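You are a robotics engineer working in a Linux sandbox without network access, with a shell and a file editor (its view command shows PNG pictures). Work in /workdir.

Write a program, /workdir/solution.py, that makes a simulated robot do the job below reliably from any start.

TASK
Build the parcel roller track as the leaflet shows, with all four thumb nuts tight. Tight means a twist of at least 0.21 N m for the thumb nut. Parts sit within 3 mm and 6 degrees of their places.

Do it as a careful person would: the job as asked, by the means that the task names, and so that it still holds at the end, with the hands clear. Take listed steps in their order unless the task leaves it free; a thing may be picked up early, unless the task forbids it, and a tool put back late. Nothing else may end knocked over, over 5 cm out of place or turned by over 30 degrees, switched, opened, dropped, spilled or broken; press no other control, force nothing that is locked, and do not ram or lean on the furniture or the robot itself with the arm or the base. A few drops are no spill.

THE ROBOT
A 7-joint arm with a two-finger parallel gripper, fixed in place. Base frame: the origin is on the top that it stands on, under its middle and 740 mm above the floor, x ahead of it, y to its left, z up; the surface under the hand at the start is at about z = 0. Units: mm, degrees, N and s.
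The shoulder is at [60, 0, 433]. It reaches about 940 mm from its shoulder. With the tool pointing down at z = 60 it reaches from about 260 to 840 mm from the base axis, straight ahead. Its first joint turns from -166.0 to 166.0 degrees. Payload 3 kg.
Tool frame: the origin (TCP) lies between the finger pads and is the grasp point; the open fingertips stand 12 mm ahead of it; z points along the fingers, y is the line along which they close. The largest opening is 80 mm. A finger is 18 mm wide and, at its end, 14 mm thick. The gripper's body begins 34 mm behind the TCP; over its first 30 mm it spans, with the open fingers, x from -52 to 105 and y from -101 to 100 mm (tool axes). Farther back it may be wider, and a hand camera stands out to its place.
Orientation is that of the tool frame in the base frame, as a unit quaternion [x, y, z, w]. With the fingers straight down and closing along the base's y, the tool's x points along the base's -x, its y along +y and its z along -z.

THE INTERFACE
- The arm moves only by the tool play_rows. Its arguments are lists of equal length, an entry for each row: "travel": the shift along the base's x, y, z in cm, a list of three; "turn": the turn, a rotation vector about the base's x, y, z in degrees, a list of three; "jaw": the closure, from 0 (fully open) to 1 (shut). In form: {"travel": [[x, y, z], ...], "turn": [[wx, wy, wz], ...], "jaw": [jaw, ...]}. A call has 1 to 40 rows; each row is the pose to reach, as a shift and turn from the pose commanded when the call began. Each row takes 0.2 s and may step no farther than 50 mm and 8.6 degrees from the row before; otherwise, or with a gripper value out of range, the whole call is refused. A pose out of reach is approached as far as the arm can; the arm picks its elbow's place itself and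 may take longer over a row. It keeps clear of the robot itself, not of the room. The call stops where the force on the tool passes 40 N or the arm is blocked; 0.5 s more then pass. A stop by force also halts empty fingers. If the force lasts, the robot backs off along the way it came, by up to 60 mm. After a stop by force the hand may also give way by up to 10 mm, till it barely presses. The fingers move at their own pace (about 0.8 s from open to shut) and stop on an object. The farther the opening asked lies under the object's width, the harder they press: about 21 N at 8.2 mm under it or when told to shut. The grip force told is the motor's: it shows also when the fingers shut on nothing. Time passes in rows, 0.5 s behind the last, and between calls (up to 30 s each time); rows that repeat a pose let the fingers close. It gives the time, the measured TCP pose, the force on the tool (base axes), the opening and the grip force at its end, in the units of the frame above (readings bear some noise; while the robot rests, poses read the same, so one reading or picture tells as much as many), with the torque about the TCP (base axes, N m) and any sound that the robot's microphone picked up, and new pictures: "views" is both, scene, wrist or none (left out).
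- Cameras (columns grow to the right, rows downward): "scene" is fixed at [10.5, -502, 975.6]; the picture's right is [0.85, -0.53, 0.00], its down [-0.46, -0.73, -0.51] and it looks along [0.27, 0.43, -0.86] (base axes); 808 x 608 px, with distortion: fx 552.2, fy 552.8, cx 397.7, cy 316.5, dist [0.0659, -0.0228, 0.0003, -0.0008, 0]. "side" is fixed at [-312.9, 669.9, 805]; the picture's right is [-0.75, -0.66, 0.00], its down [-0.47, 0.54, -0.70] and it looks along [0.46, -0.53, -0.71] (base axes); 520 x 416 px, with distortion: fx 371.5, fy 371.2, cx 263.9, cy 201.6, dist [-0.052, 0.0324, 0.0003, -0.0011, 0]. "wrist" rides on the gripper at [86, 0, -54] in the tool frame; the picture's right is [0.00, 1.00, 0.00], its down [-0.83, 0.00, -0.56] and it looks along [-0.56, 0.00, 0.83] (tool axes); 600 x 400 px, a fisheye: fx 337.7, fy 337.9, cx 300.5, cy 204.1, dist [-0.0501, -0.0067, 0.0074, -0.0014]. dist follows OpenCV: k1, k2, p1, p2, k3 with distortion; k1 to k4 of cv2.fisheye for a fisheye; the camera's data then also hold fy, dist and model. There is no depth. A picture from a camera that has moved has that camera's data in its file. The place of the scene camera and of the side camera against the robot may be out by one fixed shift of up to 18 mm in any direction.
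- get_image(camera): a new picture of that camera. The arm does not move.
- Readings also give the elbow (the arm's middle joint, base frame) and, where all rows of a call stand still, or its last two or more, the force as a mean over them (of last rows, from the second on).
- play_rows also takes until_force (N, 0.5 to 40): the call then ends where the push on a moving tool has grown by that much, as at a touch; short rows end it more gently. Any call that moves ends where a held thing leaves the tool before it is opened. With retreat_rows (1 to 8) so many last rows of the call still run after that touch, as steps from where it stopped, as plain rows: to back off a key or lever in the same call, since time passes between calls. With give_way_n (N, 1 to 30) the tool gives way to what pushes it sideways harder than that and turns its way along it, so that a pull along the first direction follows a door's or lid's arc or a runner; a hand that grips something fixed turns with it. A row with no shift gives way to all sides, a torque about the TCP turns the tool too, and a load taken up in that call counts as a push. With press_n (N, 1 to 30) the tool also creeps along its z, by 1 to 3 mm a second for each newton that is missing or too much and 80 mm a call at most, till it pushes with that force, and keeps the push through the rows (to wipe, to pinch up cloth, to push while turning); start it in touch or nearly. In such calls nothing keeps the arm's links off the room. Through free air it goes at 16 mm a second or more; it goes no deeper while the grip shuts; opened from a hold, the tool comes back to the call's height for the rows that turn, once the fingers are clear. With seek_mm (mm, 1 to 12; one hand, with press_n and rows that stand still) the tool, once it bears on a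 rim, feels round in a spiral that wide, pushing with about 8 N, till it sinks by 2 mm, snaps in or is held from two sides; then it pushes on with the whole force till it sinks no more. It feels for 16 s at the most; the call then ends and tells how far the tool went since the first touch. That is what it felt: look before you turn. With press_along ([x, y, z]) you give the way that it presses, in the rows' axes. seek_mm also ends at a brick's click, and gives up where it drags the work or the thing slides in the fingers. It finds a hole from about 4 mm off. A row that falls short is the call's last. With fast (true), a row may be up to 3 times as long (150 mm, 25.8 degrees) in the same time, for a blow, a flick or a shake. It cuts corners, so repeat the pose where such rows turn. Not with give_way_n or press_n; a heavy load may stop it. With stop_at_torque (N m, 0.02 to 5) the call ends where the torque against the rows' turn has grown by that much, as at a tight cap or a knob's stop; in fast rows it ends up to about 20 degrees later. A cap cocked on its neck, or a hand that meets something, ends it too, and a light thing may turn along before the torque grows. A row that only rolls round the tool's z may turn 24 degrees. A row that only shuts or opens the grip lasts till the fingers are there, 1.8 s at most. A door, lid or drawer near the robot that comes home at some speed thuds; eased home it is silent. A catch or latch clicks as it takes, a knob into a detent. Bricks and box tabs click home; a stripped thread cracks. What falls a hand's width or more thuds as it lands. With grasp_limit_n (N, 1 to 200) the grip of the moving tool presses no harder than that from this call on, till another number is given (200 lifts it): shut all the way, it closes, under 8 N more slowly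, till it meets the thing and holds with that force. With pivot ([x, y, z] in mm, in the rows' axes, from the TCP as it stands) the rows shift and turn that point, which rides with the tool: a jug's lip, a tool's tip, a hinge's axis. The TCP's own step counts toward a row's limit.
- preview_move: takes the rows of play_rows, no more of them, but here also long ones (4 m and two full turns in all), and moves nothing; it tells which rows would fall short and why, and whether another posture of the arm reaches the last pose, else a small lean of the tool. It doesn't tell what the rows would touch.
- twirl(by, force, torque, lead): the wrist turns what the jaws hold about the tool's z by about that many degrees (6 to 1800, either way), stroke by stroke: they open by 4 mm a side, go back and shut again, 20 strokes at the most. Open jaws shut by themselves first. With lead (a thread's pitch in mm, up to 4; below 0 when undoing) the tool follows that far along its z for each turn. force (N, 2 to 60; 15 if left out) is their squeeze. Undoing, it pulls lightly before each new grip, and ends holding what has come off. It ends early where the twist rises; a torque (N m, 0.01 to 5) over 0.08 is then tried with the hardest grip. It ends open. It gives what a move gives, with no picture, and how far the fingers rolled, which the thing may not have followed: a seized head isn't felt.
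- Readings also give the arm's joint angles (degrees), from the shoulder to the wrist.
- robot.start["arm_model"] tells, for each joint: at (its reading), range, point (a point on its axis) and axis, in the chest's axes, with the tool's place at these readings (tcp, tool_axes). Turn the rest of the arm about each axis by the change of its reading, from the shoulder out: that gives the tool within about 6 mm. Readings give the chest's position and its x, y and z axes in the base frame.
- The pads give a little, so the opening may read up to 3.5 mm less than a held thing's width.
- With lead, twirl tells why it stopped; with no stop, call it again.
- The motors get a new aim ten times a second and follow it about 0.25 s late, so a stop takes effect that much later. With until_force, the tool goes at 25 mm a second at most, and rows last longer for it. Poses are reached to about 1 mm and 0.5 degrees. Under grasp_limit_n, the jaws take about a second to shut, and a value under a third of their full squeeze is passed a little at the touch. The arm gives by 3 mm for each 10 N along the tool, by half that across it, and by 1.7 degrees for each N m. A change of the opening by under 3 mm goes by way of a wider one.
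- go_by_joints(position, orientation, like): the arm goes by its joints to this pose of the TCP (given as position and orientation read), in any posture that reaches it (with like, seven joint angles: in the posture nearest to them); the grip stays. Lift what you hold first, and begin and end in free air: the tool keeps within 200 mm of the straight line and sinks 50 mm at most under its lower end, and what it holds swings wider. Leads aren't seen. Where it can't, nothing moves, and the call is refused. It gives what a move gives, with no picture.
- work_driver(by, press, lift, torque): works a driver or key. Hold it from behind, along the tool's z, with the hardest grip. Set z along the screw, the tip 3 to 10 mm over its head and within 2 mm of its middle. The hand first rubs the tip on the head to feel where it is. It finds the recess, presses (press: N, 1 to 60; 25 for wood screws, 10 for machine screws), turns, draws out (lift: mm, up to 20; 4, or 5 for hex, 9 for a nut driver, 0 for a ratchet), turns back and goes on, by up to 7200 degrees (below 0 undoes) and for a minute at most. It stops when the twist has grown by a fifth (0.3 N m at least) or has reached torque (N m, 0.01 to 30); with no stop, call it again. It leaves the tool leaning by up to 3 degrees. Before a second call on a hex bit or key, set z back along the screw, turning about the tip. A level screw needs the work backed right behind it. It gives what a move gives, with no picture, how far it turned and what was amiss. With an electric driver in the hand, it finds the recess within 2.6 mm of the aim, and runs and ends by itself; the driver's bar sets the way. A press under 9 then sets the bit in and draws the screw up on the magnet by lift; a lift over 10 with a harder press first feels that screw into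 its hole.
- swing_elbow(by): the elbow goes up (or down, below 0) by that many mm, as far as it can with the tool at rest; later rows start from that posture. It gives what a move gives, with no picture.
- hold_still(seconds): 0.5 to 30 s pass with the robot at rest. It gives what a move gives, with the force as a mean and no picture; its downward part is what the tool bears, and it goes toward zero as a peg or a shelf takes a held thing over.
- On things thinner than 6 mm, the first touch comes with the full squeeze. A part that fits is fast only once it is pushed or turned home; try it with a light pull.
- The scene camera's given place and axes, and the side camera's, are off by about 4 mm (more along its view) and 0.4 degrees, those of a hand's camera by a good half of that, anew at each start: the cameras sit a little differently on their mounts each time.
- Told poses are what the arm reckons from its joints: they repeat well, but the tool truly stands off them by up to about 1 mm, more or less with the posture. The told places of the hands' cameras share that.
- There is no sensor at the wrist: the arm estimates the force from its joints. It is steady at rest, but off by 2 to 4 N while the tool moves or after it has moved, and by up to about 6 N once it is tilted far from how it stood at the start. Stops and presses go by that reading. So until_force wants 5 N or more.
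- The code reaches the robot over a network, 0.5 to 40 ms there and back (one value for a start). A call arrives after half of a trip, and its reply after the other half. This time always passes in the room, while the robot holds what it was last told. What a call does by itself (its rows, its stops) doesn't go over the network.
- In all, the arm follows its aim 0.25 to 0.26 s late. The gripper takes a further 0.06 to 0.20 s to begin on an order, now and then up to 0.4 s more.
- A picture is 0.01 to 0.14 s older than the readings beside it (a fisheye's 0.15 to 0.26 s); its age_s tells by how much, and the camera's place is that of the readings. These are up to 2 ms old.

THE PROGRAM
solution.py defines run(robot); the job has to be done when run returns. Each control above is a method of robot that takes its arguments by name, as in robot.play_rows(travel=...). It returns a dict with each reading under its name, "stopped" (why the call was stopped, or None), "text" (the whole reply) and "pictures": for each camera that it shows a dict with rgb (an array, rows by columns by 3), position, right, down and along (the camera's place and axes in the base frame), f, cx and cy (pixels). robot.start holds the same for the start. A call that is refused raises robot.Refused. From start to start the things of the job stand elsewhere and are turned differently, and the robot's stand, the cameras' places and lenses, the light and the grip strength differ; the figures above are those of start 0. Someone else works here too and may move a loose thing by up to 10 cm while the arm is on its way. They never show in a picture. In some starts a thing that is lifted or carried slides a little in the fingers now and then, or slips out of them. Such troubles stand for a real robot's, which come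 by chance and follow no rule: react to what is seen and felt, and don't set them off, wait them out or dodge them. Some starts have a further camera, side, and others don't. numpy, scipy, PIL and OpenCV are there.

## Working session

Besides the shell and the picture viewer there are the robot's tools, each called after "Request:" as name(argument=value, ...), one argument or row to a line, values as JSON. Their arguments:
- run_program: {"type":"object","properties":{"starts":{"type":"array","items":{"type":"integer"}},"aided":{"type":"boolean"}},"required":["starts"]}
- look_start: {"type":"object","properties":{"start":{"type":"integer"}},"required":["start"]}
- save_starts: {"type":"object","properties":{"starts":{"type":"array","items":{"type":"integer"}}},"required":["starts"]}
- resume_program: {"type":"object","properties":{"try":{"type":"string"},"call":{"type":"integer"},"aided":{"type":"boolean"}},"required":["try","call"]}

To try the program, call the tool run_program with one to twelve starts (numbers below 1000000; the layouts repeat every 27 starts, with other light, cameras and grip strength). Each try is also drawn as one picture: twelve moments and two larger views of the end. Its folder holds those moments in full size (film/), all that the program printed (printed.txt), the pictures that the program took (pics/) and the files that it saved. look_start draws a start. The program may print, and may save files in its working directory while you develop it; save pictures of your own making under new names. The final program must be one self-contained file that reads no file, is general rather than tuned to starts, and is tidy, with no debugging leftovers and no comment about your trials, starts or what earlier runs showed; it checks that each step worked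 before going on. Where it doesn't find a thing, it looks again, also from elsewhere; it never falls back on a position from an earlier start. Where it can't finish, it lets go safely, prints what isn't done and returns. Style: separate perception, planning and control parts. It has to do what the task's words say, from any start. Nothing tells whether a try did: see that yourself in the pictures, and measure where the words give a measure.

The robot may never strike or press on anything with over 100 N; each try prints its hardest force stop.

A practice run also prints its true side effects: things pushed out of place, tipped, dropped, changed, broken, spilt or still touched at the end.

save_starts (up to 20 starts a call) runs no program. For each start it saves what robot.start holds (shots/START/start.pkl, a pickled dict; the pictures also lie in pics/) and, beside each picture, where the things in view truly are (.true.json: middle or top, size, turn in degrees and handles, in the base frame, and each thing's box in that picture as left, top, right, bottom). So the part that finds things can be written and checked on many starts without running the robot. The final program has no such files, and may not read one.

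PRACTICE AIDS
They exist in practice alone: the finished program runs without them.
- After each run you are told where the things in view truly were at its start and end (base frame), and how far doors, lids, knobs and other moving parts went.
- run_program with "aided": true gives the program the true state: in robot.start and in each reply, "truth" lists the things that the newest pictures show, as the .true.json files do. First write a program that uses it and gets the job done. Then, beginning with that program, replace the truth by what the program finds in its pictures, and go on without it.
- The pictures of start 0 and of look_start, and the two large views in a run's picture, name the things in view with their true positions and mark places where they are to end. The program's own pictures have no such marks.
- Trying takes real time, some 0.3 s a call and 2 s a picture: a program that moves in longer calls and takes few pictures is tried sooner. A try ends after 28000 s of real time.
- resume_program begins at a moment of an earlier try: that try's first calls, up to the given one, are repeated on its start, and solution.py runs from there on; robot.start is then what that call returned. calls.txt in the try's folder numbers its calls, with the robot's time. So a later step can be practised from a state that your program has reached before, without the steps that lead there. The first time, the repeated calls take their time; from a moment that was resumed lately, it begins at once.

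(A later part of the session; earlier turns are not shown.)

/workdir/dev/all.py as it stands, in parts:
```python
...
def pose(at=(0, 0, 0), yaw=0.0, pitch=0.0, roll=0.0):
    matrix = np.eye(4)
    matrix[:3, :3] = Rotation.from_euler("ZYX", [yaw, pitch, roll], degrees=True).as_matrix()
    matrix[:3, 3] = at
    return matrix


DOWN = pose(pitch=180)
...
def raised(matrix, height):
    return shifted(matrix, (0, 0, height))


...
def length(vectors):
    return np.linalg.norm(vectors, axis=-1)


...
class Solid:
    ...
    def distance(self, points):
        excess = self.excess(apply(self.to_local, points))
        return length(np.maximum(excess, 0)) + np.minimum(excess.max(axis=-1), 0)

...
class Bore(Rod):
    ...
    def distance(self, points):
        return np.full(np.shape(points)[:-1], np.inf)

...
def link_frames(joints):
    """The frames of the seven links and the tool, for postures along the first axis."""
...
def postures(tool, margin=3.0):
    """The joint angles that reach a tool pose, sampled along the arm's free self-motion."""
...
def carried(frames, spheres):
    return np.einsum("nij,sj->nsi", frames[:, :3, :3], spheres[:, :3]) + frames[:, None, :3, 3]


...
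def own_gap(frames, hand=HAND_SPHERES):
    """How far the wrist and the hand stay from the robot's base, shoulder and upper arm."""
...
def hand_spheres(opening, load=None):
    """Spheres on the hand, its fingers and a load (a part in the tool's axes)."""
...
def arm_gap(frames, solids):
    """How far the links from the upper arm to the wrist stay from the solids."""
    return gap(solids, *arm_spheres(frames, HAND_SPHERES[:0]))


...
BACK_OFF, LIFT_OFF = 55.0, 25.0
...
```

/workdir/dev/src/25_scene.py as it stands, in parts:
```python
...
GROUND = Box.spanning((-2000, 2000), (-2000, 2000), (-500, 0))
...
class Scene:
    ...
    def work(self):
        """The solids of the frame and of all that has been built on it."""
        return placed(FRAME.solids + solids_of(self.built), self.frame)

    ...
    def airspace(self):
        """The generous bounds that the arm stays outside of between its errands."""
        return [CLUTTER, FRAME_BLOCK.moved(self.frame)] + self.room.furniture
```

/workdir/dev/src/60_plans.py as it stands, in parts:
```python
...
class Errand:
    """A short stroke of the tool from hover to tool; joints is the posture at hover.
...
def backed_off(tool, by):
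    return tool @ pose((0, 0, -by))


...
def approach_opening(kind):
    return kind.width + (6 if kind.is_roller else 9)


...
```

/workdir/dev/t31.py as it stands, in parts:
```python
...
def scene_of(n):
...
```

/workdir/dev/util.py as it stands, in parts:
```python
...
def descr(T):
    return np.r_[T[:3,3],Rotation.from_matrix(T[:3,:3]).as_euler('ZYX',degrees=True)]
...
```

```bash
cd /workdir/dev; cat src/60_plans.py src/70_arm.py; cat t31.py lib.py
```

```text
# ======================================================================================
# Planning: the order of the work, and the grips
# ======================================================================================

BACK_OFF, LIFT_OFF = 55.0, 25.0
STUD_SHOULDER = 70.0


@dataclass(eq=False)
class Step:
    """A part's place in the frame's axes.

    On its way down the part can catch at the ledges, and it may be let go at any of the drops;
    both are heights above its seat. It then stays within play of the seat.
    """
    kind: Kind
    seat: np.ndarray
    ledges: tuple
    drops: tuple
    play: float = 2.6


def leaflet_steps():
    def on_studs(kind, z, drops, places):
        ledges = [ledge + kind.half[2] - z for ledge in (STUD_TOP, STUD_SHOULDER)]
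        return [Step(kind, pose((*at, z)), ledges, drops) for at in places]

    rollers = [STEEL_ROLLER] * 4 + [BRAKE_ROLLER, STEEL_ROLLER, BRAKE_ROLLER]
    rails = [(0, -78), (0, 78)]
    return ([Step(rollers[slot], pose((NOTCHES[slot], 0, 34), 90), (10,), (4, 13))
             for slot in (0, 2, 4, 6, 1, 3, 5)]
            + [Step(END_STOP, pose((NOTCHES[-1], 0, 55), 90), (10,), (2,))]
            + on_studs(KEEPER_BAR, 42, (14, 22, 27, 36), rails)
            + on_studs(SPACER, 54, (2, 12, 22, 32), STUDS)
            + on_studs(GUIDE_RAIL, 70, (1, 8, 13), rails)
            + [Step(THUMB_NUT, pose((*at, 83.5)), (14,), (8,), 11) for at in STUDS])


@dataclass
class Errand:
    """A short stroke of the tool from hover to tool; joints is the posture at hover.

    A pick also has the part's pose in the closed fingers and its width between them. A delivery
    has the part's seat and the height above it at which it is let go.
    """
    cost: float = np.inf
    hover: np.ndarray = None
    tool: np.ndarray = None
    joints: np.ndarray = None
    held: np.ndarray = None
    width: float = 0.0
    seat: np.ndarray = None
    drop: float = 0.0

    @property
    def way(self):
        if self.held is None:
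            rise = self.hover[:3, 3] - self.tool[:3, 3]
            return [shifted(self.tool, share * rise) for share in (1, 0.6, 0.3, 0.12, 0)]
        return [self.hover] + [backed_off(self.tool, by) for by in (BACK_OFF, 25, 10, 0)]


def cheapest(*errands):
    return min(errands, key=lambda errand: errand.cost)


def backed_off(tool, by):
    return tool @ pose((0, 0, -by))


def tilt(tool):
    return float(np.degrees(np.arccos(np.clip(-tool[2, 2], -1, 1))))


def easiest(errands, opening, obstacles, scene, load=None):
    """The best of some errands, with its posture filled in."""
    best, hand, airspace = Errand(), hand_spheres(opening, load), scene.airspace()
    for errand in sorted(errands, key=lambda errand: errand.cost):
        if errand.cost + 0.7 >= best.cost:
            break
        errand.cost += crowding(errand.way, opening, obstacles)
        if errand.cost + 0.7 < best.cost:
            effort, errand.joints = best_stance([errand.hover, errand.tool], hand, airspace)
            errand.cost += effort
            best = cheapest(best, errand)
    return best


def approach_opening(kind):
    return kind.width + (6 if kind.is_roller else 9)


def plan_pick(scene, part, tools, held, width):
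    errands = [Errand(tilt(tool) / 12, raised(backed_off(tool, BACK_OFF), LIFT_OFF), tool,
                      held=held, width=width) for tool in tools if tilt(tool) < 57]
    return easiest(errands, approach_opening(part.model), scene.obstacles(part), scene)


def plan_place(scene, step, held):
    """The stroke that brings a held part (its pose in the tool's axes) down to its seat."""
    errands = []
    hover = STUD_TOP + 22 + step.kind.half[2] - step.seat[2, 3]
    for twin, drop in itertools.product(step.kind.twins, step.drops):
        seated = scene.frame @ step.seat @ twin @ inverse(held)
        if twin[2, 2] > 0.999 and tilt(seated) < 45:
            errands.append(Errand((drop - step.drops[0]) / 10, raised(seated, hover),
                                  raised(seated, drop), seat=step.seat @ twin, drop=drop))
    return easiest(errands, step.kind.width + 4, scene.obstacles(), scene, Part(step.kind, held))


def plan_transfer(scene, part, step):
    """The pick whose grip suits both the part's present place and its seat."""
    kind, best = part.model, Errand()
    grips = [(abs(slide) / 8 + abs(pitch) / 15, pose((slide, 0, kind.rise), pitch=pitch) @ DOWN)
             for slide in kind.slides for pitch in kind.pitches]
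    for cost, grip in sorted(grips, key=lambda grip: grip[0]):
        if cost + 3.0 >= best.cost:
            break
        tools = [part.where @ twin @ grip for twin in kind.twins]
        pick = plan_pick(scene, part, tools, inverse(grip), kind.width)
        if cost + pick.cost < best.cost:
            pick.cost += cost + plan_place(scene, step, pick.held).cost
            best = cheapest(best, pick)
    return best


def turn_between(first, second, share=1.0):
    """The least turn, or a share of it, that takes one direction to another."""
    axis = np.cross(first, second)
    return twist(np.r_[0, 0, 0, unit(axis) * share * np.degrees(np.arctan2(length(axis), first @ second))])


def rest_height(kind, turned):
    """How high a part's middle is when it touches the table in some orientation."""
    points = np.vstack([solid.edges(inverse(turned)[:3, 2] * -1000, 3)[0] for solid in kind.solids])
    return -(points @ turned[2, :3]).min()


def plan_set_down(scene, load, opening):
    """The stroke that leaves a held part on the bare table, as nearly upright as the hand allows."""
    kind, errands, things = load.model, [], scene.things() + OWN_BASE + scene.room.furniture
    bare = spatial.cKDTree(scene.bare)
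    free = scene.bare[::7][gap(things, scene.bare[::7, None] + (0, 0, 40), 0) > 60]
    spots = sorted(free, key=lambda spot: abs(length(spot - SHOULDER * (1, 1, 0)) - 470))[:120:6]
    upright = inverse(load.where)
    for slant in np.arange(0, min(kind.righting, tilt(upright)) + 1, 9):
        lean = turn_between(upright[:3, 2], DOWN[:3, 2], slant / max(tilt(upright), 1))
        height = rest_height(kind, lean)
        for spot, yaw in itertools.product(spots, range(0, 360, 30)):
            body = apply(pose(spot, yaw), np.vstack([kind.skin, kind.ends]) * (1, 1, 0))
            if bare.query(body)[0].max() < 8 and gap(things, body + (0, 0, 30), 0) > 35:
                for drop in (0, 10, 20, 32) if slant else (0, 6):
                    tool = pose(spot + (0, 0, height + drop), yaw) @ lean @ upright
                    errands.append(Errand(slant / 8 + drop / 4, raised(tool, 85), tool))
    errands = [errand for errand in errands
               if gap([GROUND], carried(errand.tool[None], hand_spheres(opening)), hand_spheres(opening)[:, 3]) > 0]
    return easiest(errands, opening, scene.obstacles(), scene, load)


def plan_rescue(scene, part):
    """The pick for a part that has to be laid down elsewhere before it can go to its seat."""
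    kind, options = part.model, []
    edgewise = [twin @ pose(roll=roll) for twin in kind.twins for roll in (90, -90) if kind.is_bar]
    for twin in [*kind.twins, *edgewise]:
        where = part.where @ twin
        if abs(where[2, 1]) > (0.7 if kind.is_bar else 0.1) or (kind.is_roller and where[2, 2] < 0):
            continue
        level = pose(where[:3, 3], heading(where[:3, 1]) - 90)
        squared = pose(where[:3, 3]) @ turn_between(where[:3, 1], level[:3, 1]) @ pose(-where[:3, 3]) @ part.where
        width = 2 * np.abs(twin[:3, 1]) @ kind.half if kind.is_bar else kind.width
        for slide, lean, rise in itertools.product(kind.slides, (0, 15, -15, 28, -28, 38, 47, 55), (4, kind.rise)):
            tool = level @ pose((slide, 0, max(rise, 14.5 - where[2, 3])), pitch=lean) @ DOWN
            held = inverse(tool) @ squared
            if kind is not THUMB_NUT and held[2, 2] > 0:
                held = held @ pose(roll=180)
            options.append(Errand(abs(slide) / 8 + abs(lean) / 12 + tilt(inverse(held)) / 6 + (rise < kind.rise),
                                  raised(backed_off(tool, BACK_OFF), LIFT_OFF), tool, held=held, width=width))
    return easiest(options, approach_opening(kind), scene.obstacles(part), scene)


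def plan_exit(scene, pick, load):
    """The poses by which a gripped part leaves its place without meeting the robot or the room."""
    on_studs = FRAME_BLOCK.moved(scene.frame).distance(pick.tool[:3, 3]) < 10
    lifted = raised(pick.tool, STUD_TOP + 30 - pick.tool[2, 3] if on_studs else LIFT_OFF)
    spheres = hand_spheres(pick.width, load)[len(hand_spheres(0)):]
    ways = []
    for slide in (0, 30, -30, 60, -60, 90, -90) if load.model.is_bar else (0,):
        shift = unit((pick.tool @ load.where)[:3, 0] * (1, 1, 0)) * slide
        way = [lifted, shifted(lifted, shift), shifted(pick.hover, shift)]
        between = np.linspace(way[1], way[2], 6)[3:]
        room = gap(OWN_BASE + scene.room.furniture, carried(between, spheres), spheres[:, 3]).min()
        ways.append((abs(slide) / 30 + shortfall(room, 25) / 4, way if slide else way[::2]))
    return min(ways, key=lambda way: way[0])[1]


def longest_run(flags):
    """The first index and the length of the longest run of true flags."""
    edges = np.flatnonzero(np.diff(np.r_[0, flags, 0])).reshape(-1, 2)
    first, last = max(edges, key=np.ptp, default=(0, 0))
    return first, last - first


def plan_spin(scene, nut):
    """The errand that sets the fingers round a nut, and how far the wrist can turn on from there."""
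    opening, options = approach_opening(THUMB_NUT), []
    hand, rolls = hand_spheres(opening), np.arange(JOINT_RANGE[6, 0] + 8, JOINT_RANGE[6, 1] - 8, 5)
    tool = pose(nut[:3, 3] + (0, 0, THUMB_NUT.rise)) @ DOWN
    airspace = scene.airspace()
    for joints in np.vstack([postures(tool @ pose(yaw=yaw), 8)[::5] for yaw in (0, 120, 240)]):
        sweep = np.c_[np.tile(joints[:6], (len(rolls), 1)), rolls]
        frames = link_frames(sweep)
        first, count = longest_run((own_gap(frames, hand) > 14) & (arm_gap(frames, airspace) > 12) & (
            gap(scene.room.furniture, carried(frames[-1], hand), hand[:, 3]) > 6))
        stroke = min(5 * (count - 1) // 30 * 30, 150)
        if stroke > 0:
            middle = first + count // 2
            start = first + (count - 1 - stroke // 5) // 2
            cost = strain(sweep[middle][None] * (1, 1, 1, 1, 1, 1, 0))[0] + 300 / stroke
            options.append((cost, stroke, sweep[middle], frames[-1][middle], frames[-1][start]))
    for cost, stroke, joints, middle, start in sorted(options, key=lambda option: option[0]):
        above = postures(raised(middle, 40))
        if len(above):
            above = above[length(above - joints).argmin()]
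            if np.abs(above - joints).max() < 20 and own_gap(link_frames(above), hand)[0] > OWN_BERTH:
                return Errand(cost, raised(middle, 40), start, above), stroke
    raise Trouble("the hand has no room to turn a nut")


# ======================================================================================
# Control: the arm
# ======================================================================================

class Arm:
    """Moves the robot and keeps its latest readings."""

    def __init__(self, robot):
        self.robot, self.calibration = robot, None
        self.note(robot.start)
        self.jaw = 1.0 if robot.start["gripper_force"] > 5 else 1 - self.opening / 80

    def note(self, reply):
        self.tool = pose(reply["position"])
        self.tool[:3, :3] = Rotation.from_quat(reply["orientation"]).as_matrix()
        self.joints = np.array(reply["joint angles"], float)
        self.opening, self.force = reply["finger_gap"], np.array(reply["ft_force"])
        self.reply = reply
        return reply

    def rows(self, shifts, turns=None, **options):
        turns = np.zeros(np.shape(shifts)) if turns is None else turns
        return self.note(self.robot.play_rows(
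            travel=(np.asarray(shifts) / 10).tolist(), turn=np.asarray(turns).tolist(),
            jaw=[self.jaw] * len(shifts), **options))

    def move(self, goal, step=25.0, **guards):
        """Moves the tool straight to a pose, and tells whether nothing stopped it."""
        shift, turn = goal[:3, 3] - self.tool[:3, 3], rotation_vector(goal @ inverse(self.tool))
        count = int(np.clip(np.ceil(max(length(shift) / step, length(turn) / 8)), 1, 38))
        shares = np.minimum(np.arange(1, count + 2) / count, 1)[:, None]
        return not self.rows(shares * shift, shares * turn, **guards)["stopped"]

    def error(self, goal):
        return float(length(goal[:3, 3] - self.tool[:3, 3]))

    def settle(self, goal, within=0.35):
        """Works off the small error that a move leaves."""
        for _ in range(3):
            if self.error(goal) > within or length(rotation_vector(goal @ inverse(self.tool))) > 0.2:
                self.move(goal)

    def grip(self, opening):
        self.jaw = float(np.clip(1 - opening / 80, 0, 1))
        self.rows(np.zeros((1, 3)))

    def look(self):
        reply = self.rows(np.zeros((1, 3)), views="wrist")
        view = View(reply["pictures"]["wrist"], self.tool, self.opening)
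        return self.calibration.correct(view) if self.calibration else view

    def swing(self, joints):
        tool = link_frames(joints)[-1][0]
        self.note(self.robot.go_by_joints(
            position=tool[:3, 3].tolist(), like=joints.tolist(),
            orientation=Rotation.from_matrix(tool[:3, :3]).as_quat().tolist()))
        if self.reply["stopped"]:
            raise Trouble("the arm was stopped on its way")

    def travel(self, goal, solids, load=None):
        """Brings the arm to a posture along a free route, in steps that the robot follows closely."""
        hand, barred = hand_spheres(self.opening, load), []
        strides = np.array([45, 35, 45, 35, 40, 35, 70]) * (1 if load else 1.6)
        while len(barred) < 5:
            try:
                for start, end in plan_route(self.joints, goal, hand, solids, barred):
                    count = 1 + int(np.abs((end - start) / strides).max())
                    for joints in np.linspace(start, end, count + 1)[1:]:
                        self.swing(joints)
                return
            except self.robot.Refused:
                print("refused", self.joints.round(), joints.round())  # DEBUG
                barred.append((self.joints, end))
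        raise Trouble("the robot refuses every way")


from truth import *
import sys
R=pickle.load(open('rooms2.pkl','rb'))
def scene_of(n):
    _,vs=survey(n); room=Room(*R[n][:2]); sc=Scene(room,R[n][2],find_bare_table(room,vs)); tp=true_parts(n%27)
    for nm,w,si,s in pickle.load(open(f'inv{n}.pkl','rb')):
        k=NAMED[nm]; p=Part(k,w,k.stances[si],s)
        q=min([q for q in tp if q.model is k],key=lambda q:apart(q.where,w),default=None)
        if q is not None and apart(q.where,w)<15: p.where[:3,3]=q.where[:3,3]
        elif k.is_ring and si==0: p.where[2,3]=k.half[2]+(8 if w[2,3]>k.half[2]+4.5 else 0)
        sc.loose.append(p)
    return sc
if __name__=='__main__':
  for n in map(int,sys.argv[1:]):
    sc=scene_of(n); t=time.time(); out=[]; H=hand_spheres(40)
    out.append(f'looks{len(plan_frame_looks(sc,H))}')
    for st in leaflet_steps():
        best=(Errand(),None)
        for p in [p for p in sc.loose if p.model is st.kind]:
            e=plan_transfer(sc,p,st)
            if e.cost<best[0].cost: best=(e,p)
            if e.cost<7: break
        e,p=best
        if p is None:
            p=[p for p in sc.loose if p.model is st.kind][0]; e=plan_rescue(sc,p); d=plan_set_down(sc,Part(p.model,e.held),e.width+4) if e.cost<np.inf else Errand()
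            out.append(f'[{st.kind.name} {p.where[:3,3].round()} rescue {e.cost:.0f} down {d.cost:.0f} plain {plan_place(sc,st,inverse(pose((0,0,st.kind.rise))@DOWN)).cost:.0f}]')
        else: out.append(f'{e.cost:.0f}')
        if e.cost<np.inf and min(plan_look(sc,apply(p.where,x),150,H,other_eye=apply(e.hover,CAMERA_MOUNT[:3,3]))[0] for x in p.model.ends*p.model.is_bar)==np.inf: out.append('NOLOOK')
        sc.loose.remove(p); sc.built.append(Part(st.kind,st.seat))
        if st.kind is THUMB_NUT:
            try: e,s=plan_spin(sc,sc.frame@st.seat); out[-1]+=f'/{s}'
            except Trouble: out[-1]+='/NONE'
    print(n%27,' '.join(out),f'{time.time()-t:.0f}s',flush=True)
import glob as _g
exec(compile(''.join(open(f).read() for f in sorted(_g.glob('/workdir/dev/src/*.py'))),'/workdir/dev/all.py','exec'))
open('/workdir/dev/all.py','w').write(''.join(open(f).read() for f in sorted(_g.glob('/workdir/dev/src/*.py'))))
np.set_printoptions(precision=2,suppress=True,linewidth=160)
```

```bash
cd /workdir/dev; cp -r src src_bak_s6; (timeout 550 python3 t31.py 54 56 > /tmp/a.txt 2>&1 &) ; timeout 550 python3 t31.py 71 77 > /tmp/b.txt 2>&1; sleep 5; cat /tmp/a.txt /tmp/b.txt; cat exp10.py
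```

```text
0 looks2 4 3 8 7 15 17 20 5 13 10 2 1 6 4 7 2 1/150 1/150 5/60 8/150 35s
2 looks2 1 7 8 [brake roller [630. 504.  15.] rescue inf down inf plain 4] 16 19 [steel roller [438. 267.  15.] rescue inf down inf plain 17] 6 11 8 2 4 8 4 7 2 3/150 1/150 6/30 4/150 32s
17 looks2 4 7 5 4 17 18 19 1 7 9 4 7 1 [spacer [ 591. -175.   10.] rescue 9 down 1 plain 0] 4 6 4/150 6/NONE [thumb nut [  32. -140.    8.] rescue inf down inf plain 0]/150 [thumb nut [ 594. -250.    8.] rescue 10 down 2 plain 0]/150 53s
23 looks2 7 4 2 10 14 14 16 5 13 [keeper bar [320.  58.  20.] rescue inf down inf plain 1] 2 1 5 [spacer [235.  16.   5.] rescue inf down inf plain 1] 6 2 3/150 2/150 4/120 3/150 26s
def pick(a,sc,part,step):
    m=part.model
    for k in range(2):
        e=plan_transfer(sc,part,step); a.grip(approach_opening(m)); a.travel(e.joints,sc.airspace()); v=a.look()
        ring=m.half[0]<20; ext=(12,12,0,0,0,0) if ring else (0 if m.half[0]>100 else 4,4,0,0,0,2)
        f=locate(m,part.where,v,ext,(3,3,.3,0,0,0) if ring else (.1 if m.half[0]>100 else 3,3,.3,0,0,2)); d=f.where@inverse(part.where); moved=apart(f.where,part.where); part.where=f.where
        print(m.name,descr(f.where),round(f.support,2),'cost',round(e.cost,1),e.joints.round())
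        if moved<8: break
    T=d@e.tool; a.move(T@pose((0,0,-BACK_OFF))); a.move(T,step=5,until_force=10); 
    if a.error(T)>2: show(a,'blocked')
    if a.error(T)>.8: a.move(T)
    a.grip(0); held=e.seat.copy(); held[:3,3]=(inverse(a.tool)@part.where)[:3,3]*(1,0,1)
    a.move(raised(T,LIFT_OFF)); a.move(d@e.hover); sc.loose.remove(part); print('  gap',a.opening)
    return held
def sight(a,sc,m,held,t):
    v=a.look(); long=m.half[0]>100; ring=m.half[0]<20
    g=fit(m,v.tool@held,[v],(.01 if long else 1,.3,1,.01 if not ring else .3,1,.01 if ring else .3))
    print(' ',t,'hand',descr(inverse(v.tool@held)@g.where),round(g.support,2))
    return inverse(v.tool)@g.where
def dither(a,depth,radius,rows=18):
    k=np.arange(1,rows+1); r=radius*np.minimum(1,np.minimum(k,rows-k)/2); an=k*2*np.pi/6
    s=np.c_[r*np.cos(an),r*np.sin(an),-depth*k/rows]
    a.rows(np.vstack([s,s[-1]]),until_force=18)
def place(a,sc,step,held,off=(0,0,0),mode='dither'):
    m=step.kind; e=plan_place(sc,step,held); a.travel(e.joints,sc.airspace(),Part(m,held)); print('  place',round(e.cost,1),e.joints.round(),e.drop)
    held=sight(a,sc,m,held,'hover'); at=lambda h: raised(sc.frame@e.seat,h)@inverse(held)
    T=shifted(at(max(step.entry+2,e.drop)),off); a.move(T); print('  err',T[:3,3]-a.tool[:3,3],rotation_vector(T@inverse(a.tool)))
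    if mode=='seek':
        a.rows(np.zeros((2,3)),press_n=6,seek_mm=4); print(a.reply['text'][:400].split('position')[0]); show(a,'  seek')
    elif step.entry>e.drop:
        dither(a,min(7,step.entry+2-e.drop),1.5); show(a,f'  dither left {a.tool[2,3]-at(step.entry)[2,3]:.1f}')
    sight(a,sc,m,held,'entered')
    T=raised(a.tool,at(e.drop)[2,3]-a.tool[2,3])
    if T[2,3]<a.tool[2,3]-1: a.move(T,step=4,until_force=12); show(a,f'  down left {a.tool[2,3]-T[2,3]:.1f}'); sight(a,sc,m,held,'down')
    return e
def release(a,sc,step,e):
    a.grip(step.kind.width+4); a.move(raised(a.tool,e.hover[2,3]-a.tool[2,3])); a.look(); sc.built.append(Part(step.kind,step.seat))
def parts0():
    return [Part(END_STOP,pose((335,590,33),0))]+[Part(KEEPER_BAR,pose((370,y,20))) for y in (-134,-92)]+[Part(GUIDE_RAIL,pose((370,y,24))) for y in (-176,-218)]+[Part(SPACER,pose(c)) for c in ((612,-312,10),(144,-360,10),(347,-298,18),(84,-286,10))]+[Part(THUMB_NUT,pose(c)) for c in ((443,-5,7.5),(339,-414,7.5),(491,-385,7.5),(272,-293,15.5))]
```

```bash
cd /workdir/dev; cat t16.py truth.py util.py | head -120; (timeout 560 python3 t31.py 55 57 58 59 60 61 62 63 64 65 66 > /tmp/a.txt 2>&1 &) ; timeout 560 python3 t31.py 67 68 69 70 72 73 74 75 76 78 79 80 > /tmp/b.txt 2>&1; sleep 5; cat /tmp/a.txt /tmp/b.txt
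```

```text
from truth import *
import sys
ims=[]; cell=float(sys.argv[1])
for n in map(int,sys.argv[2:]):
    room,vs=survey(n)
    ch=Chart(raised(room.table,14),(400,600),cell); m,seen=ch.mosaic(vs,lambda c:c,room.cover)
    ims.append(label(m,f'{n} ({n%27})'))
save('a',grid(ims,len(ims)))
from util import *
def things(i):
    out={}
    for f in sorted(glob.glob(f'/workdir/shots/{i}/pics/*.true.json')):
        for t in json.load(open(f))['things']: out[(t['name'],tuple(t['centre']))]=t
    return list(out.values())
def frame_of(i):
    t=[t for t in things(i) if t['name']=='track frame'][0]; return pose((*t['centre'][:2],0),t['yaw'])
RUNS={int(d.split('start')[-1]):d for d in sorted(glob.glob('/workdir/runs/01[12]_start*')+glob.glob('/workdir/runs/005_*'))}
def ringv(n):
    vs=[view(f) for f in sorted(glob.glob(RUNS[n]+"/pics/*_wrist.png"))[1:]]; c=Calibration(vs); return [c.correct(v) for v in vs]
NAMED={k.name:k for k in (STEEL_ROLLER,BRAKE_ROLLER,END_STOP,KEEPER_BAR,GUIDE_RAIL,SPACER,THUMB_NUT)}
def true_parts(i):
    out=[]
    for t in things(i):
        k=NAMED.get(t['name'])
        if k: out.append(Part(k,pose(t['centre'],t['yaw']+(90 if k in(STEEL_ROLLER,BRAKE_ROLLER,END_STOP) else 0))))
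    return out
def furnish(T,L): return [s.grown(4) for s in placed(FURNITURE,T)+[LEAFLET_BOARD.moved(L)]]
SURV={int(d.split('start')[-1]):d for d in sorted(glob.glob('/workdir/runs/03[123]_start*'))}
def survey(n):
    d=pickle.load(open(SURV[n]+'/survey.pkl','rb')); vs=[]
    for x in d['views']:
        v=View.__new__(View); v.__dict__.update(x); v.image=np.float32(v.image)*d['gain']; v.cover=placed(finger_solids(80),v.tool); v.fields={}; vs.append(v)
    if n==76:
        for v in vs: v.image=v.image/d['gain']; v.mount=CAMERA_MOUNT
        c=Calibration(vs[:5]); vs=[c.correct(v) for v in vs]
    return Room(d['table'],d['leaflet']),vs
from lib import *
import json,glob,pickle,time
def pic(path):
    p=json.load(open(path.replace('.png','.json'))); p['rgb']=cv2.imread(path)[:,:,::-1].copy(); return p
def told(p):
    T=pose(p['position']); T[:3,:3]=Rotation.from_matrix(np.array([p[n] for n in ('right','down','along')]).T).as_matrix(); return T@inverse(CAMERA_MOUNT)
def view(path,gap=80):
    p=pic(path); return View(p,told(p),gap)
def save(n,im): cv2.imwrite('/workdir/v/'+n+'.png',np.ascontiguousarray(np.clip(im,0,255).astype(np.uint8)[:,:,::-1]))
def overlay(view,items,scale=2,cover=()):
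    im=cv2.resize(np.clip(view.image,0,255).astype(np.uint8),None,fx=scale,fy=scale,interpolation=cv2.INTER_CUBIC)
    for model,where in items:
        t=Trace(view,model,where,2,cover)
        if not len(t.points): continue
        o,w=t.nearest_edges()
        for u,a,b in zip(t.pixels,o,w):
            cv2.circle(im,tuple((((u+0.5)*scale-0.5)*8).astype(int)),8,(0,255,0) if abs(a)<1 and b>0.25 else (255,0,0),-1,cv2.LINE_AA,3)
    return im
def grid(ims,cols):
    ims=list(ims)
    while len(ims)%cols: ims.append(ims[0]*0)
    return np.vstack([np.hstack(ims[i:i+cols]) for i in range(0,len(ims),cols)])
def label(im,t):
    im=np.ascontiguousarray(np.clip(im,0,255).astype(np.uint8)); cv2.putText(im,str(t),(5,18),0,0.55,(255,0,255),2); return im
def ortho(v,frame,xr,yr,res):
    X,Y=np.meshgrid(np.arange(*xr,res),np.arange(*yr,res)); P=apply(frame,np.stack([X,Y,0*X],-1)); return v.colours(v.project(P))
def descr(T):
    return np.r_[T[:3,3],Rotation.from_matrix(T[:3,:3]).as_euler('ZYX',degrees=True)]
def mdesc(M): return M[:3,3].round(2),rotation_vector(M@inverse(CAMERA_MOUNT)).round(2)
M0=twist((0,0,0,-.16,0,.04))@CAMERA_MOUNT; M0[:3,3]=(86.1,0.05,-53.85)
def v0(run,n,gap):
    p=pic(glob.glob(f'/workdir/runs/{run}_*/pics/{n}_wrist.png')[0]); s=pickle.load(open('/workdir/shots/0/start.pkl','rb'))
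    v=View(p,shifted(told(p),s['position']-told(s['pictures']['wrist'])[:3,3]),gap); v.mount=M0; return v
1 looks2 4 6 5 7 15 17 17 5 11 10 2 1 6 3 [guide rail [ 370. -176.   24.] rescue inf down inf plain 5] 2 2/150 1/150 5/120 3/150 25s
3 looks2 1 1 3 10 14 15 17 5 9 8 1 3 7 3 [guide rail [ 370. -118.   24.] rescue inf down inf plain 3] 2 1/150 2/150 5/60 3/150 27s
4 looks2 7 1 8 [brake roller [400. 756.  15.] rescue inf down inf plain 3] 14 14 15 4 7 5 1 1 6 1 6 2 1/150 2/150 4/150 1/150 25s
5 looks2 2 4 4 11 14 17 17 6 [keeper bar [318.  16.  20.] rescue 5 down inf plain inf] 7 4 3 [spacer [ 444. -174.   10.] rescue 1 down 1 plain inf] 4 [guide rail [320. -26.  24.] rescue 4 down 3 plain inf] 1 2/150 1/150 [thumb nut [ 211. -255.    8.] rescue 3 down 1 plain inf]/NONE 3/150 48s
6 looks2 4 2 6 7 14 15 18 6 11 9 1 3 6 3 5 1 7/150 1/90 6/30 3/150 28s
7 looks2 3 4 8 11 15 17 21 6 14 9 1 1 7 3 6 2 1/150 1/150 6/30 3/150 35s
8 looks2 7 1 5 5 14 14 [steel roller [385. 772.  15.] rescue inf down inf plain 15] 4 8 10 2 3 7 4 5 2 1/150 1/150 4/150 [thumb nut [  85. -162.    8.] rescue 14 down 2 plain 1]/150 34s
9 looks2 7 3 7 9 14 17 17 6 11 7 2 1 7 4 6 1 3/150 1/150 7/NONE 3/150 32s
10 looks2 1 2 5 5 14 15 18 4 9 15 1 1 6 1 5 1 1/150 1/150 4/150 1/150 23s
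11 looks2 4 1 4 9 14 15 [steel roller [303. 782.  15.] rescue inf down inf plain 16] 5 10 7 1 2 6 7 5 2 1/150 3/150 7/60 3/150 26s
12 looks2 1 1 7 7 17 17 15 [end stop [335. 790.  33.] rescue inf down inf plain 4] 6 7 1 3 6 4 4 3 5/150 1/150 4/150 3/150 27s
13 looks2 7 3 4 [brake roller [621.  -8.  15.] rescue inf down inf plain 3] 14 14 15 8 6 5 4 1 4 2 4 2 4/150 1/150 4/150 4/150 24s
14 looks2 2 4 4 [brake roller [577. 662.  15.] rescue inf down inf plain 1] 14 15 15 5 6 4 1 2 9 [spacer [495.  17.  11.] rescue 15 down inf plain 0] 6 3 1/150 1/150 4/150 1/150 25s
15 looks2 1 2 4 11 17 18 17 4 8 13 2 1 5 4 5 1 5/150 1/150 6/150 1/150 32s
16 looks2 4 4 7 5 14 17 15 7 9 8 1 1 5 7 3 2 2/150 5/150 4/150 [thumb nut [ 133. -168.    8.] rescue 12 down 2 plain 2]/150 35s
18 looks2 1 7 3 7 17 17 17 5 10 10 1 1 6 5 6 2 1/150 3/150 5/60 4/150 31s
19 looks2 7 1 4 12 14 15 20 3 8 8 4 1 6 4 5 2 1/150 2/150 4/150 1/150 22s
20 looks2 6 2 6 6 14 19 [steel roller [870. 201.  15.] rescue inf down inf plain 16] 4 9 9 1 3 6 2 4 1 1/150 4/150 5/60 2/150 25s
21 looks2 1 2 5 9 17 17 17 5 10 8 1 3 6 4 4 2 1/150 1/150 6/60 3/150 29s
22 looks2 4 1 7 8 14 15 18 4 9 7 3 3 8 [spacer [ 112. -149.   10.] rescue inf down inf plain 2] 5 2 1/150 4/150 5/90 3/150 31s
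24 looks2 4 1 4 11 14 17 14 [end stop [335. 790.  33.] rescue inf down inf plain 1] 5 [keeper bar [370. 108.  20.] rescue inf down inf plain 1] 2 3 6 3 2 1 4/150 1/150 5/150 6/150 25s
25 looks2 4 1 4 5 14 14 23 4 7 10 4 1 5 2 3 1 1/150 4/120 5/150 4/150 20s
26 looks2 5 5 5 10 20 20 18 5 16 14 4 1 4 1 10 [guide rail [ 411. -347.   15.] rescue 15 down 16 plain 1] 4/150 1/150 4/150 1/150 47s
```

```bash
cd /workdir/dev; cat > t32.py <<'E'
from t31 import *
def names(sc,part):
    out=[('ground',GROUND)]+[(f'furn{i}',s) for i,s in enumerate(sc.room.furniture)]+[('work',s) for s in sc.work()]
    for p in sc.loose:
        if p is not part: out+=[(p.model.name+str(p.where[:3,3].round()),s) for s in p.solids]
    return out
def why(sc,part,tool,hover,way,opening):
    hand=hand_spheres(opening); C=carried(np.array(way),hand)
    g=sorted([((s.distance(C)-hand[:,3]).min(),n) for n,s in names(sc,part)],key=lambda x:x[0])[:2]
    r=[]
    for T in (hover,tool):
        J=postures(T)
        if not len(J): r.append('reach'); continue
        F=link_frames(J); o=own_gap(F,hand); a=arm_gap(F,sc.airspace()); k=np.minimum(o,a).argmax(); r.append(f'own{o[k]:.0f} arm{a[k]:.0f}')
    return ' '.join(f'{n}:{x:.1f}' for x,n in g)+' | '+' / '.join(r)
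def near(sc,at): return min(sc.loose,key=lambda p:length(p.where[:2,3]-at))
if __name__=='__main__':
    n=int(sys.argv[1]); sc=scene_of(54+n); p=near(sc,np.array(list(map(float,sys.argv[2:4])))); k=p.model
    print(k.name,descr(p.where),'table',descr(sc.room.table),'frame',descr(sc.frame))
    for sl in k.slides[:1]+k.slides[-2:]:
      for pi in (0,24,-24,45,-45):
        for tw in (pose(),pose(yaw=180)):
            T=p.where@tw@pose((sl,0,k.rise),pitch=pi)@DOWN; e=Errand(0,raised(backed_off(T,BACK_OFF),LIFT_OFF),T,held=1)
            print(sl,pi,int(tw[0,0]),why(sc,p,T,e.hover,e.way,approach_opening(k)))
E
python3 t32.py 2 630 504 | head -12; python3 t32.py 2 438 267 | head -12;  python3 t32.py 4 400 756 | head -12; python3 t32.py 13 621 -8 | head -12; python3 t32.py 12 335 790 | head -12; python3 t32.py 1 370 -176 | head -22
```

```text
brake roller [630.   504.    15.    83.96  -0.76  -0.01] table [293.87 144.83  -0.    -0.08   0.     0.  ] frame [302.98 155.21   0.   -90.79   0.    -0.  ]
0 0 1 furn0:-43.1 ground:6.9 | own457 arm-49 / own441 arm-17
0 0 -1 furn0:-43.1 ground:6.9 | own452 arm-49 / own428 arm-17
0 24 1 furn0:-48.6 ground:5.4 | reach / reach
0 24 -1 furn0:-39.8 ground:5.3 | own377 arm-37 / own411 arm-5
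0 -24 1 furn0:-39.8 ground:5.3 | own422 arm-37 / own401 arm-9
0 -24 -1 furn0:-48.6 ground:5.4 | reach / reach
0 45 1 furn0:-52.8 ground:5.4 | reach / reach
0 45 -1 furn0:-37.4 brake roller[551. 451.  15.]:4.5 | own390 arm-51 / own394 arm-40
0 -45 1 furn0:-37.4 ground:-25.6 | own384 arm-51 / own386 arm-40
0 -45 -1 furn0:-52.8 ground:-22.8 | reach / reach
40 0 1 furn0:-47.2 ground:7.4 | own497 arm-53 / reach
steel roller [438.   267.    15.    87.42  -3.59   0.01] table [293.87 144.83  -0.    -0.08   0.     0.  ] frame [302.98 155.21   0.   -90.79   0.    -0.  ]
0 0 1 furn4:-21.9 work:1.3 | own202 arm79 / own197 arm27
0 0 -1 furn4:-21.9 work:1.3 | own205 arm101 / own197 arm21
0 24 1 furn4:-24.3 work:0.5 | own225 arm62 / own211 arm21
0 24 -1 furn4:-24.0 work:-1.1 | own188 arm63 / own186 arm-11
0 -24 1 furn4:-24.0 work:-1.1 | own188 arm80 / own186 arm13
0 -24 -1 furn4:-24.3 work:0.5 | own225 arm91 / own211 arm21
0 45 1 furn4:-26.4 work:-19.2 | own243 arm58 / own220 arm-5
0 45 -1 furn4:-26.6 work:-7.9 | own178 arm10 / own180 arm-36
0 -45 1 ground:-30.8 furn4:-26.6 | own178 arm39 / own180 arm-8
0 -45 -1 furn4:-26.4 work:-19.2 | own243 arm70 / own220 arm6
40 0 1 furn4:-22.1 work:-5.3 | own225 arm79 / own217 arm30
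brake roller [400.   756.    15.    27.85  -0.11  -0.  ] table [293.93 245.14  -0.     0.05   0.    -0.  ] frame [323.02 263.9    0.   -88.28   0.    -0.  ]
0 0 1 end stop[335. 690.  33.]:6.8 ground:7.0 | reach / reach
0 0 -1 ground:7.0 end stop[335. 690.  33.]:13.4 | reach / reach
0 24 1 ground:5.3 end stop[335. 690.  33.]:29.5 | reach / reach
0 24 -1 end stop[335. 690.  33.]:-6.3 ground:5.3 | own410 arm102 / reach
0 -24 1 end stop[335. 690.  33.]:-14.3 ground:5.3 | own410 arm111 / reach
0 -24 -1 ground:5.3 end stop[335. 690.  33.]:29.5 | reach / reach
0 45 1 ground:5.4 furn2:27.3 | reach / reach
0 45 -1 end stop[335. 690.  33.]:-20.0 ground:5.4 | own351 arm52 / own369 arm-12
0 -45 1 ground:-24.4 end stop[335. 690.  33.]:-20.8 | own354 arm71 / own367 arm5
0 -45 -1 ground:-24.0 furn2:27.3 | reach / reach
40 0 1 ground:7.1 end stop[335. 690.  33.]:21.8 | reach / reach
brake roller [621.    -8.    15.    54.61  -0.29  -0.  ] table [451.45  35.1   -0.   -45.06  -0.     0.  ] frame [ 445.02   46.21    0.   -136.35   -0.     -0.  ]
0 0 1 furn4:-26.1 ground:7.0 | own353 arm82 / own364 arm41
0 0 -1 furn4:-26.1 ground:7.0 | own348 arm98 / own344 arm33
0 24 1 furn4:-25.2 ground:5.3 | own404 arm75 / own370 arm28
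0 24 -1 furn4:-27.7 work:5.3 | own326 arm78 / own296 arm19
0 -24 1 furn4:-27.7 work:5.3 | own321 arm72 / own357 arm36
0 -24 -1 furn4:-25.2 ground:5.3 | own370 arm90 / own370 arm29
0 45 1 furn4:-27.6 work:-7.8 | own425 arm53 / own402 arm-11
0 45 -1 furn4:-35.8 work:-5.7 | own315 arm43 / own330 arm-12
0 -45 1 furn4:-35.8 ground:-24.8 | own324 arm48 / own257 arm7
0 -45 -1 furn4:-27.6 ground:-23.7 | own424 arm56 / own402 arm6
40 0 1 furn4:-20.2 ground:7.2 | own361 arm88 / own339 arm39
end stop [ 335.    790.     33.   -179.83   -0.     -0.  ] table [294.14 344.91  -0.    -0.04   0.    -0.  ] frame [282.77 352.5   -0.   -86.27  -0.    -0.  ]
0 0 1 ground:40.0 steel roller[310. 650.  23.]:45.3 | reach / reach
0 0 -1 ground:40.0 steel roller[310. 650.  23.]:45.3 | reach / reach
0 24 1 steel roller[310. 650.  23.]:37.2 steel roller[310. 650.  23.]:37.6 | reach / reach
0 24 -1 steel roller[360. 650.  23.]:37.4 steel roller[360. 650.  23.]:37.8 | reach / reach
0 -24 1 steel roller[360. 650.  23.]:37.4 steel roller[360. 650.  23.]:37.8 | reach / reach
0 -24 -1 steel roller[310. 650.  23.]:37.2 steel roller[310. 650.  23.]:37.6 | reach / reach
0 45 1 steel roller[310. 650.  23.]:27.7 steel roller[310. 650.  23.]:28.1 | reach / reach
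0 45 -1 steel roller[360. 650.  23.]:27.4 steel roller[360. 650.  23.]:27.8 | reach / reach
0 -45 1 ground:8.8 steel roller[360. 650.  23.]:27.4 | reach / reach
0 -45 -1 ground:8.8 steel roller[310. 650.  23.]:27.7 | reach / reach
20 0 1 ground:40.0 steel roller[310. 650.  23.]:41.8 | reach / reach
guide rail [ 370.   -176.     24.      0.14    0.55    2.07] table [293.73 144.32  -0.    -0.06   0.     0.  ] frame [301.38 136.76   0.   -84.27  -0.     0.  ]
0 0 1 guide rail[ 369. -212.   24.]:-1.9 keeper bar[ 370. -134.   20.]:4.6 | own132 arm137 / own115 arm57
0 0 -1 guide rail[ 369. -212.   24.]:-1.9 keeper bar[ 370. -134.   20.]:4.6 | own141 arm137 / own154 arm57
0 24 1 guide rail[ 369. -212.   24.]:-2.6 keeper bar[ 370. -134.   20.]:4.4 | own190 arm86 / own148 arm34
0 24 -1 guide rail[ 369. -212.   24.]:-2.6 keeper bar[ 370. -134.   20.]:4.4 | own116 arm108 / own102 arm38
0 -24 1 guide rail[ 369. -212.   24.]:-2.6 keeper bar[ 370. -134.   20.]:4.4 | own82 arm121 / own101 arm46
0 -24 -1 guide rail[ 369. -212.   24.]:-2.6 keeper bar[ 370. -134.   20.]:4.4 | own194 arm86 / own193 arm45
0 45 1 guide rail[ 369. -212.   24.]:-2.5 keeper bar[ 370. -134.   20.]:4.4 | own239 arm8 / own185 arm-6
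0 45 -1 guide rail[ 369. -212.   24.]:-2.6 keeper bar[ 370. -134.   20.]:4.4 | own50 arm64 / own66 arm-0
0 -45 1 ground:-14.2 guide rail[ 369. -212.   24.]:-2.6 | own65 arm82 / own66 arm18
0 -45 -1 ground:-16.2 guide rail[ 369. -212.   24.]:-2.5 | own246 arm8 / own210 arm16
65 0 1 guide rail[ 369. -212.   24.]:-1.8 keeper bar[ 370. -134.   20.]:4.5 | own167 arm134 / own176 arm56
65 0 -1 guide rail[ 369. -212.   24.]:-1.9 keeper bar[ 370. -134.   20.]:4.6 | own122 arm137 / own80 arm58
65 24 1 guide rail[ 369. -212.   24.]:-2.6 keeper bar[ 370. -134.   20.]:4.3 | own248 arm21 / own210 arm33
65 24 -1 guide rail[ 369. -212.   24.]:-2.6 keeper bar[ 370. -134.   20.]:4.5 | own77 arm112 / own39 arm39
65 -24 1 guide rail[ 369. -212.   24.]:-2.6 keeper bar[ 370. -134.   20.]:4.3 | own141 arm120 / own162 arm45
65 -24 -1 guide rail[ 369. -212.   24.]:-2.6 keeper bar[ 370. -134.   20.]:4.5 | own166 arm120 / own130 arm45
65 45 1 guide rail[ 369. -212.   24.]:-2.5 keeper bar[ 370. -134.   20.]:4.3 | own299 arm-16 / own247 arm-6
65 45 -1 guide rail[ 369. -212.   24.]:-2.6 keeper bar[ 370. -134.   20.]:4.4 | own21 arm65 / own7 arm0
65 -45 1 ground:-14.8 guide rail[ 369. -212.   24.]:-2.5 | own121 arm81 / own109 arm17
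65 -45 -1 ground:-15.6 guide rail[ 369. -212.   24.]:-2.6 | own181 arm67 / own147 arm16
-65 0 1 guide rail[ 369. -212.   24.]:-1.9 keeper bar[ 370. -134.   20.]:4.6 | own84 arm137 / own58 arm58
```

```bash
cd /workdir/dev; python3 t16.py 2 56 58 67 66
```

```text
(no output)
```

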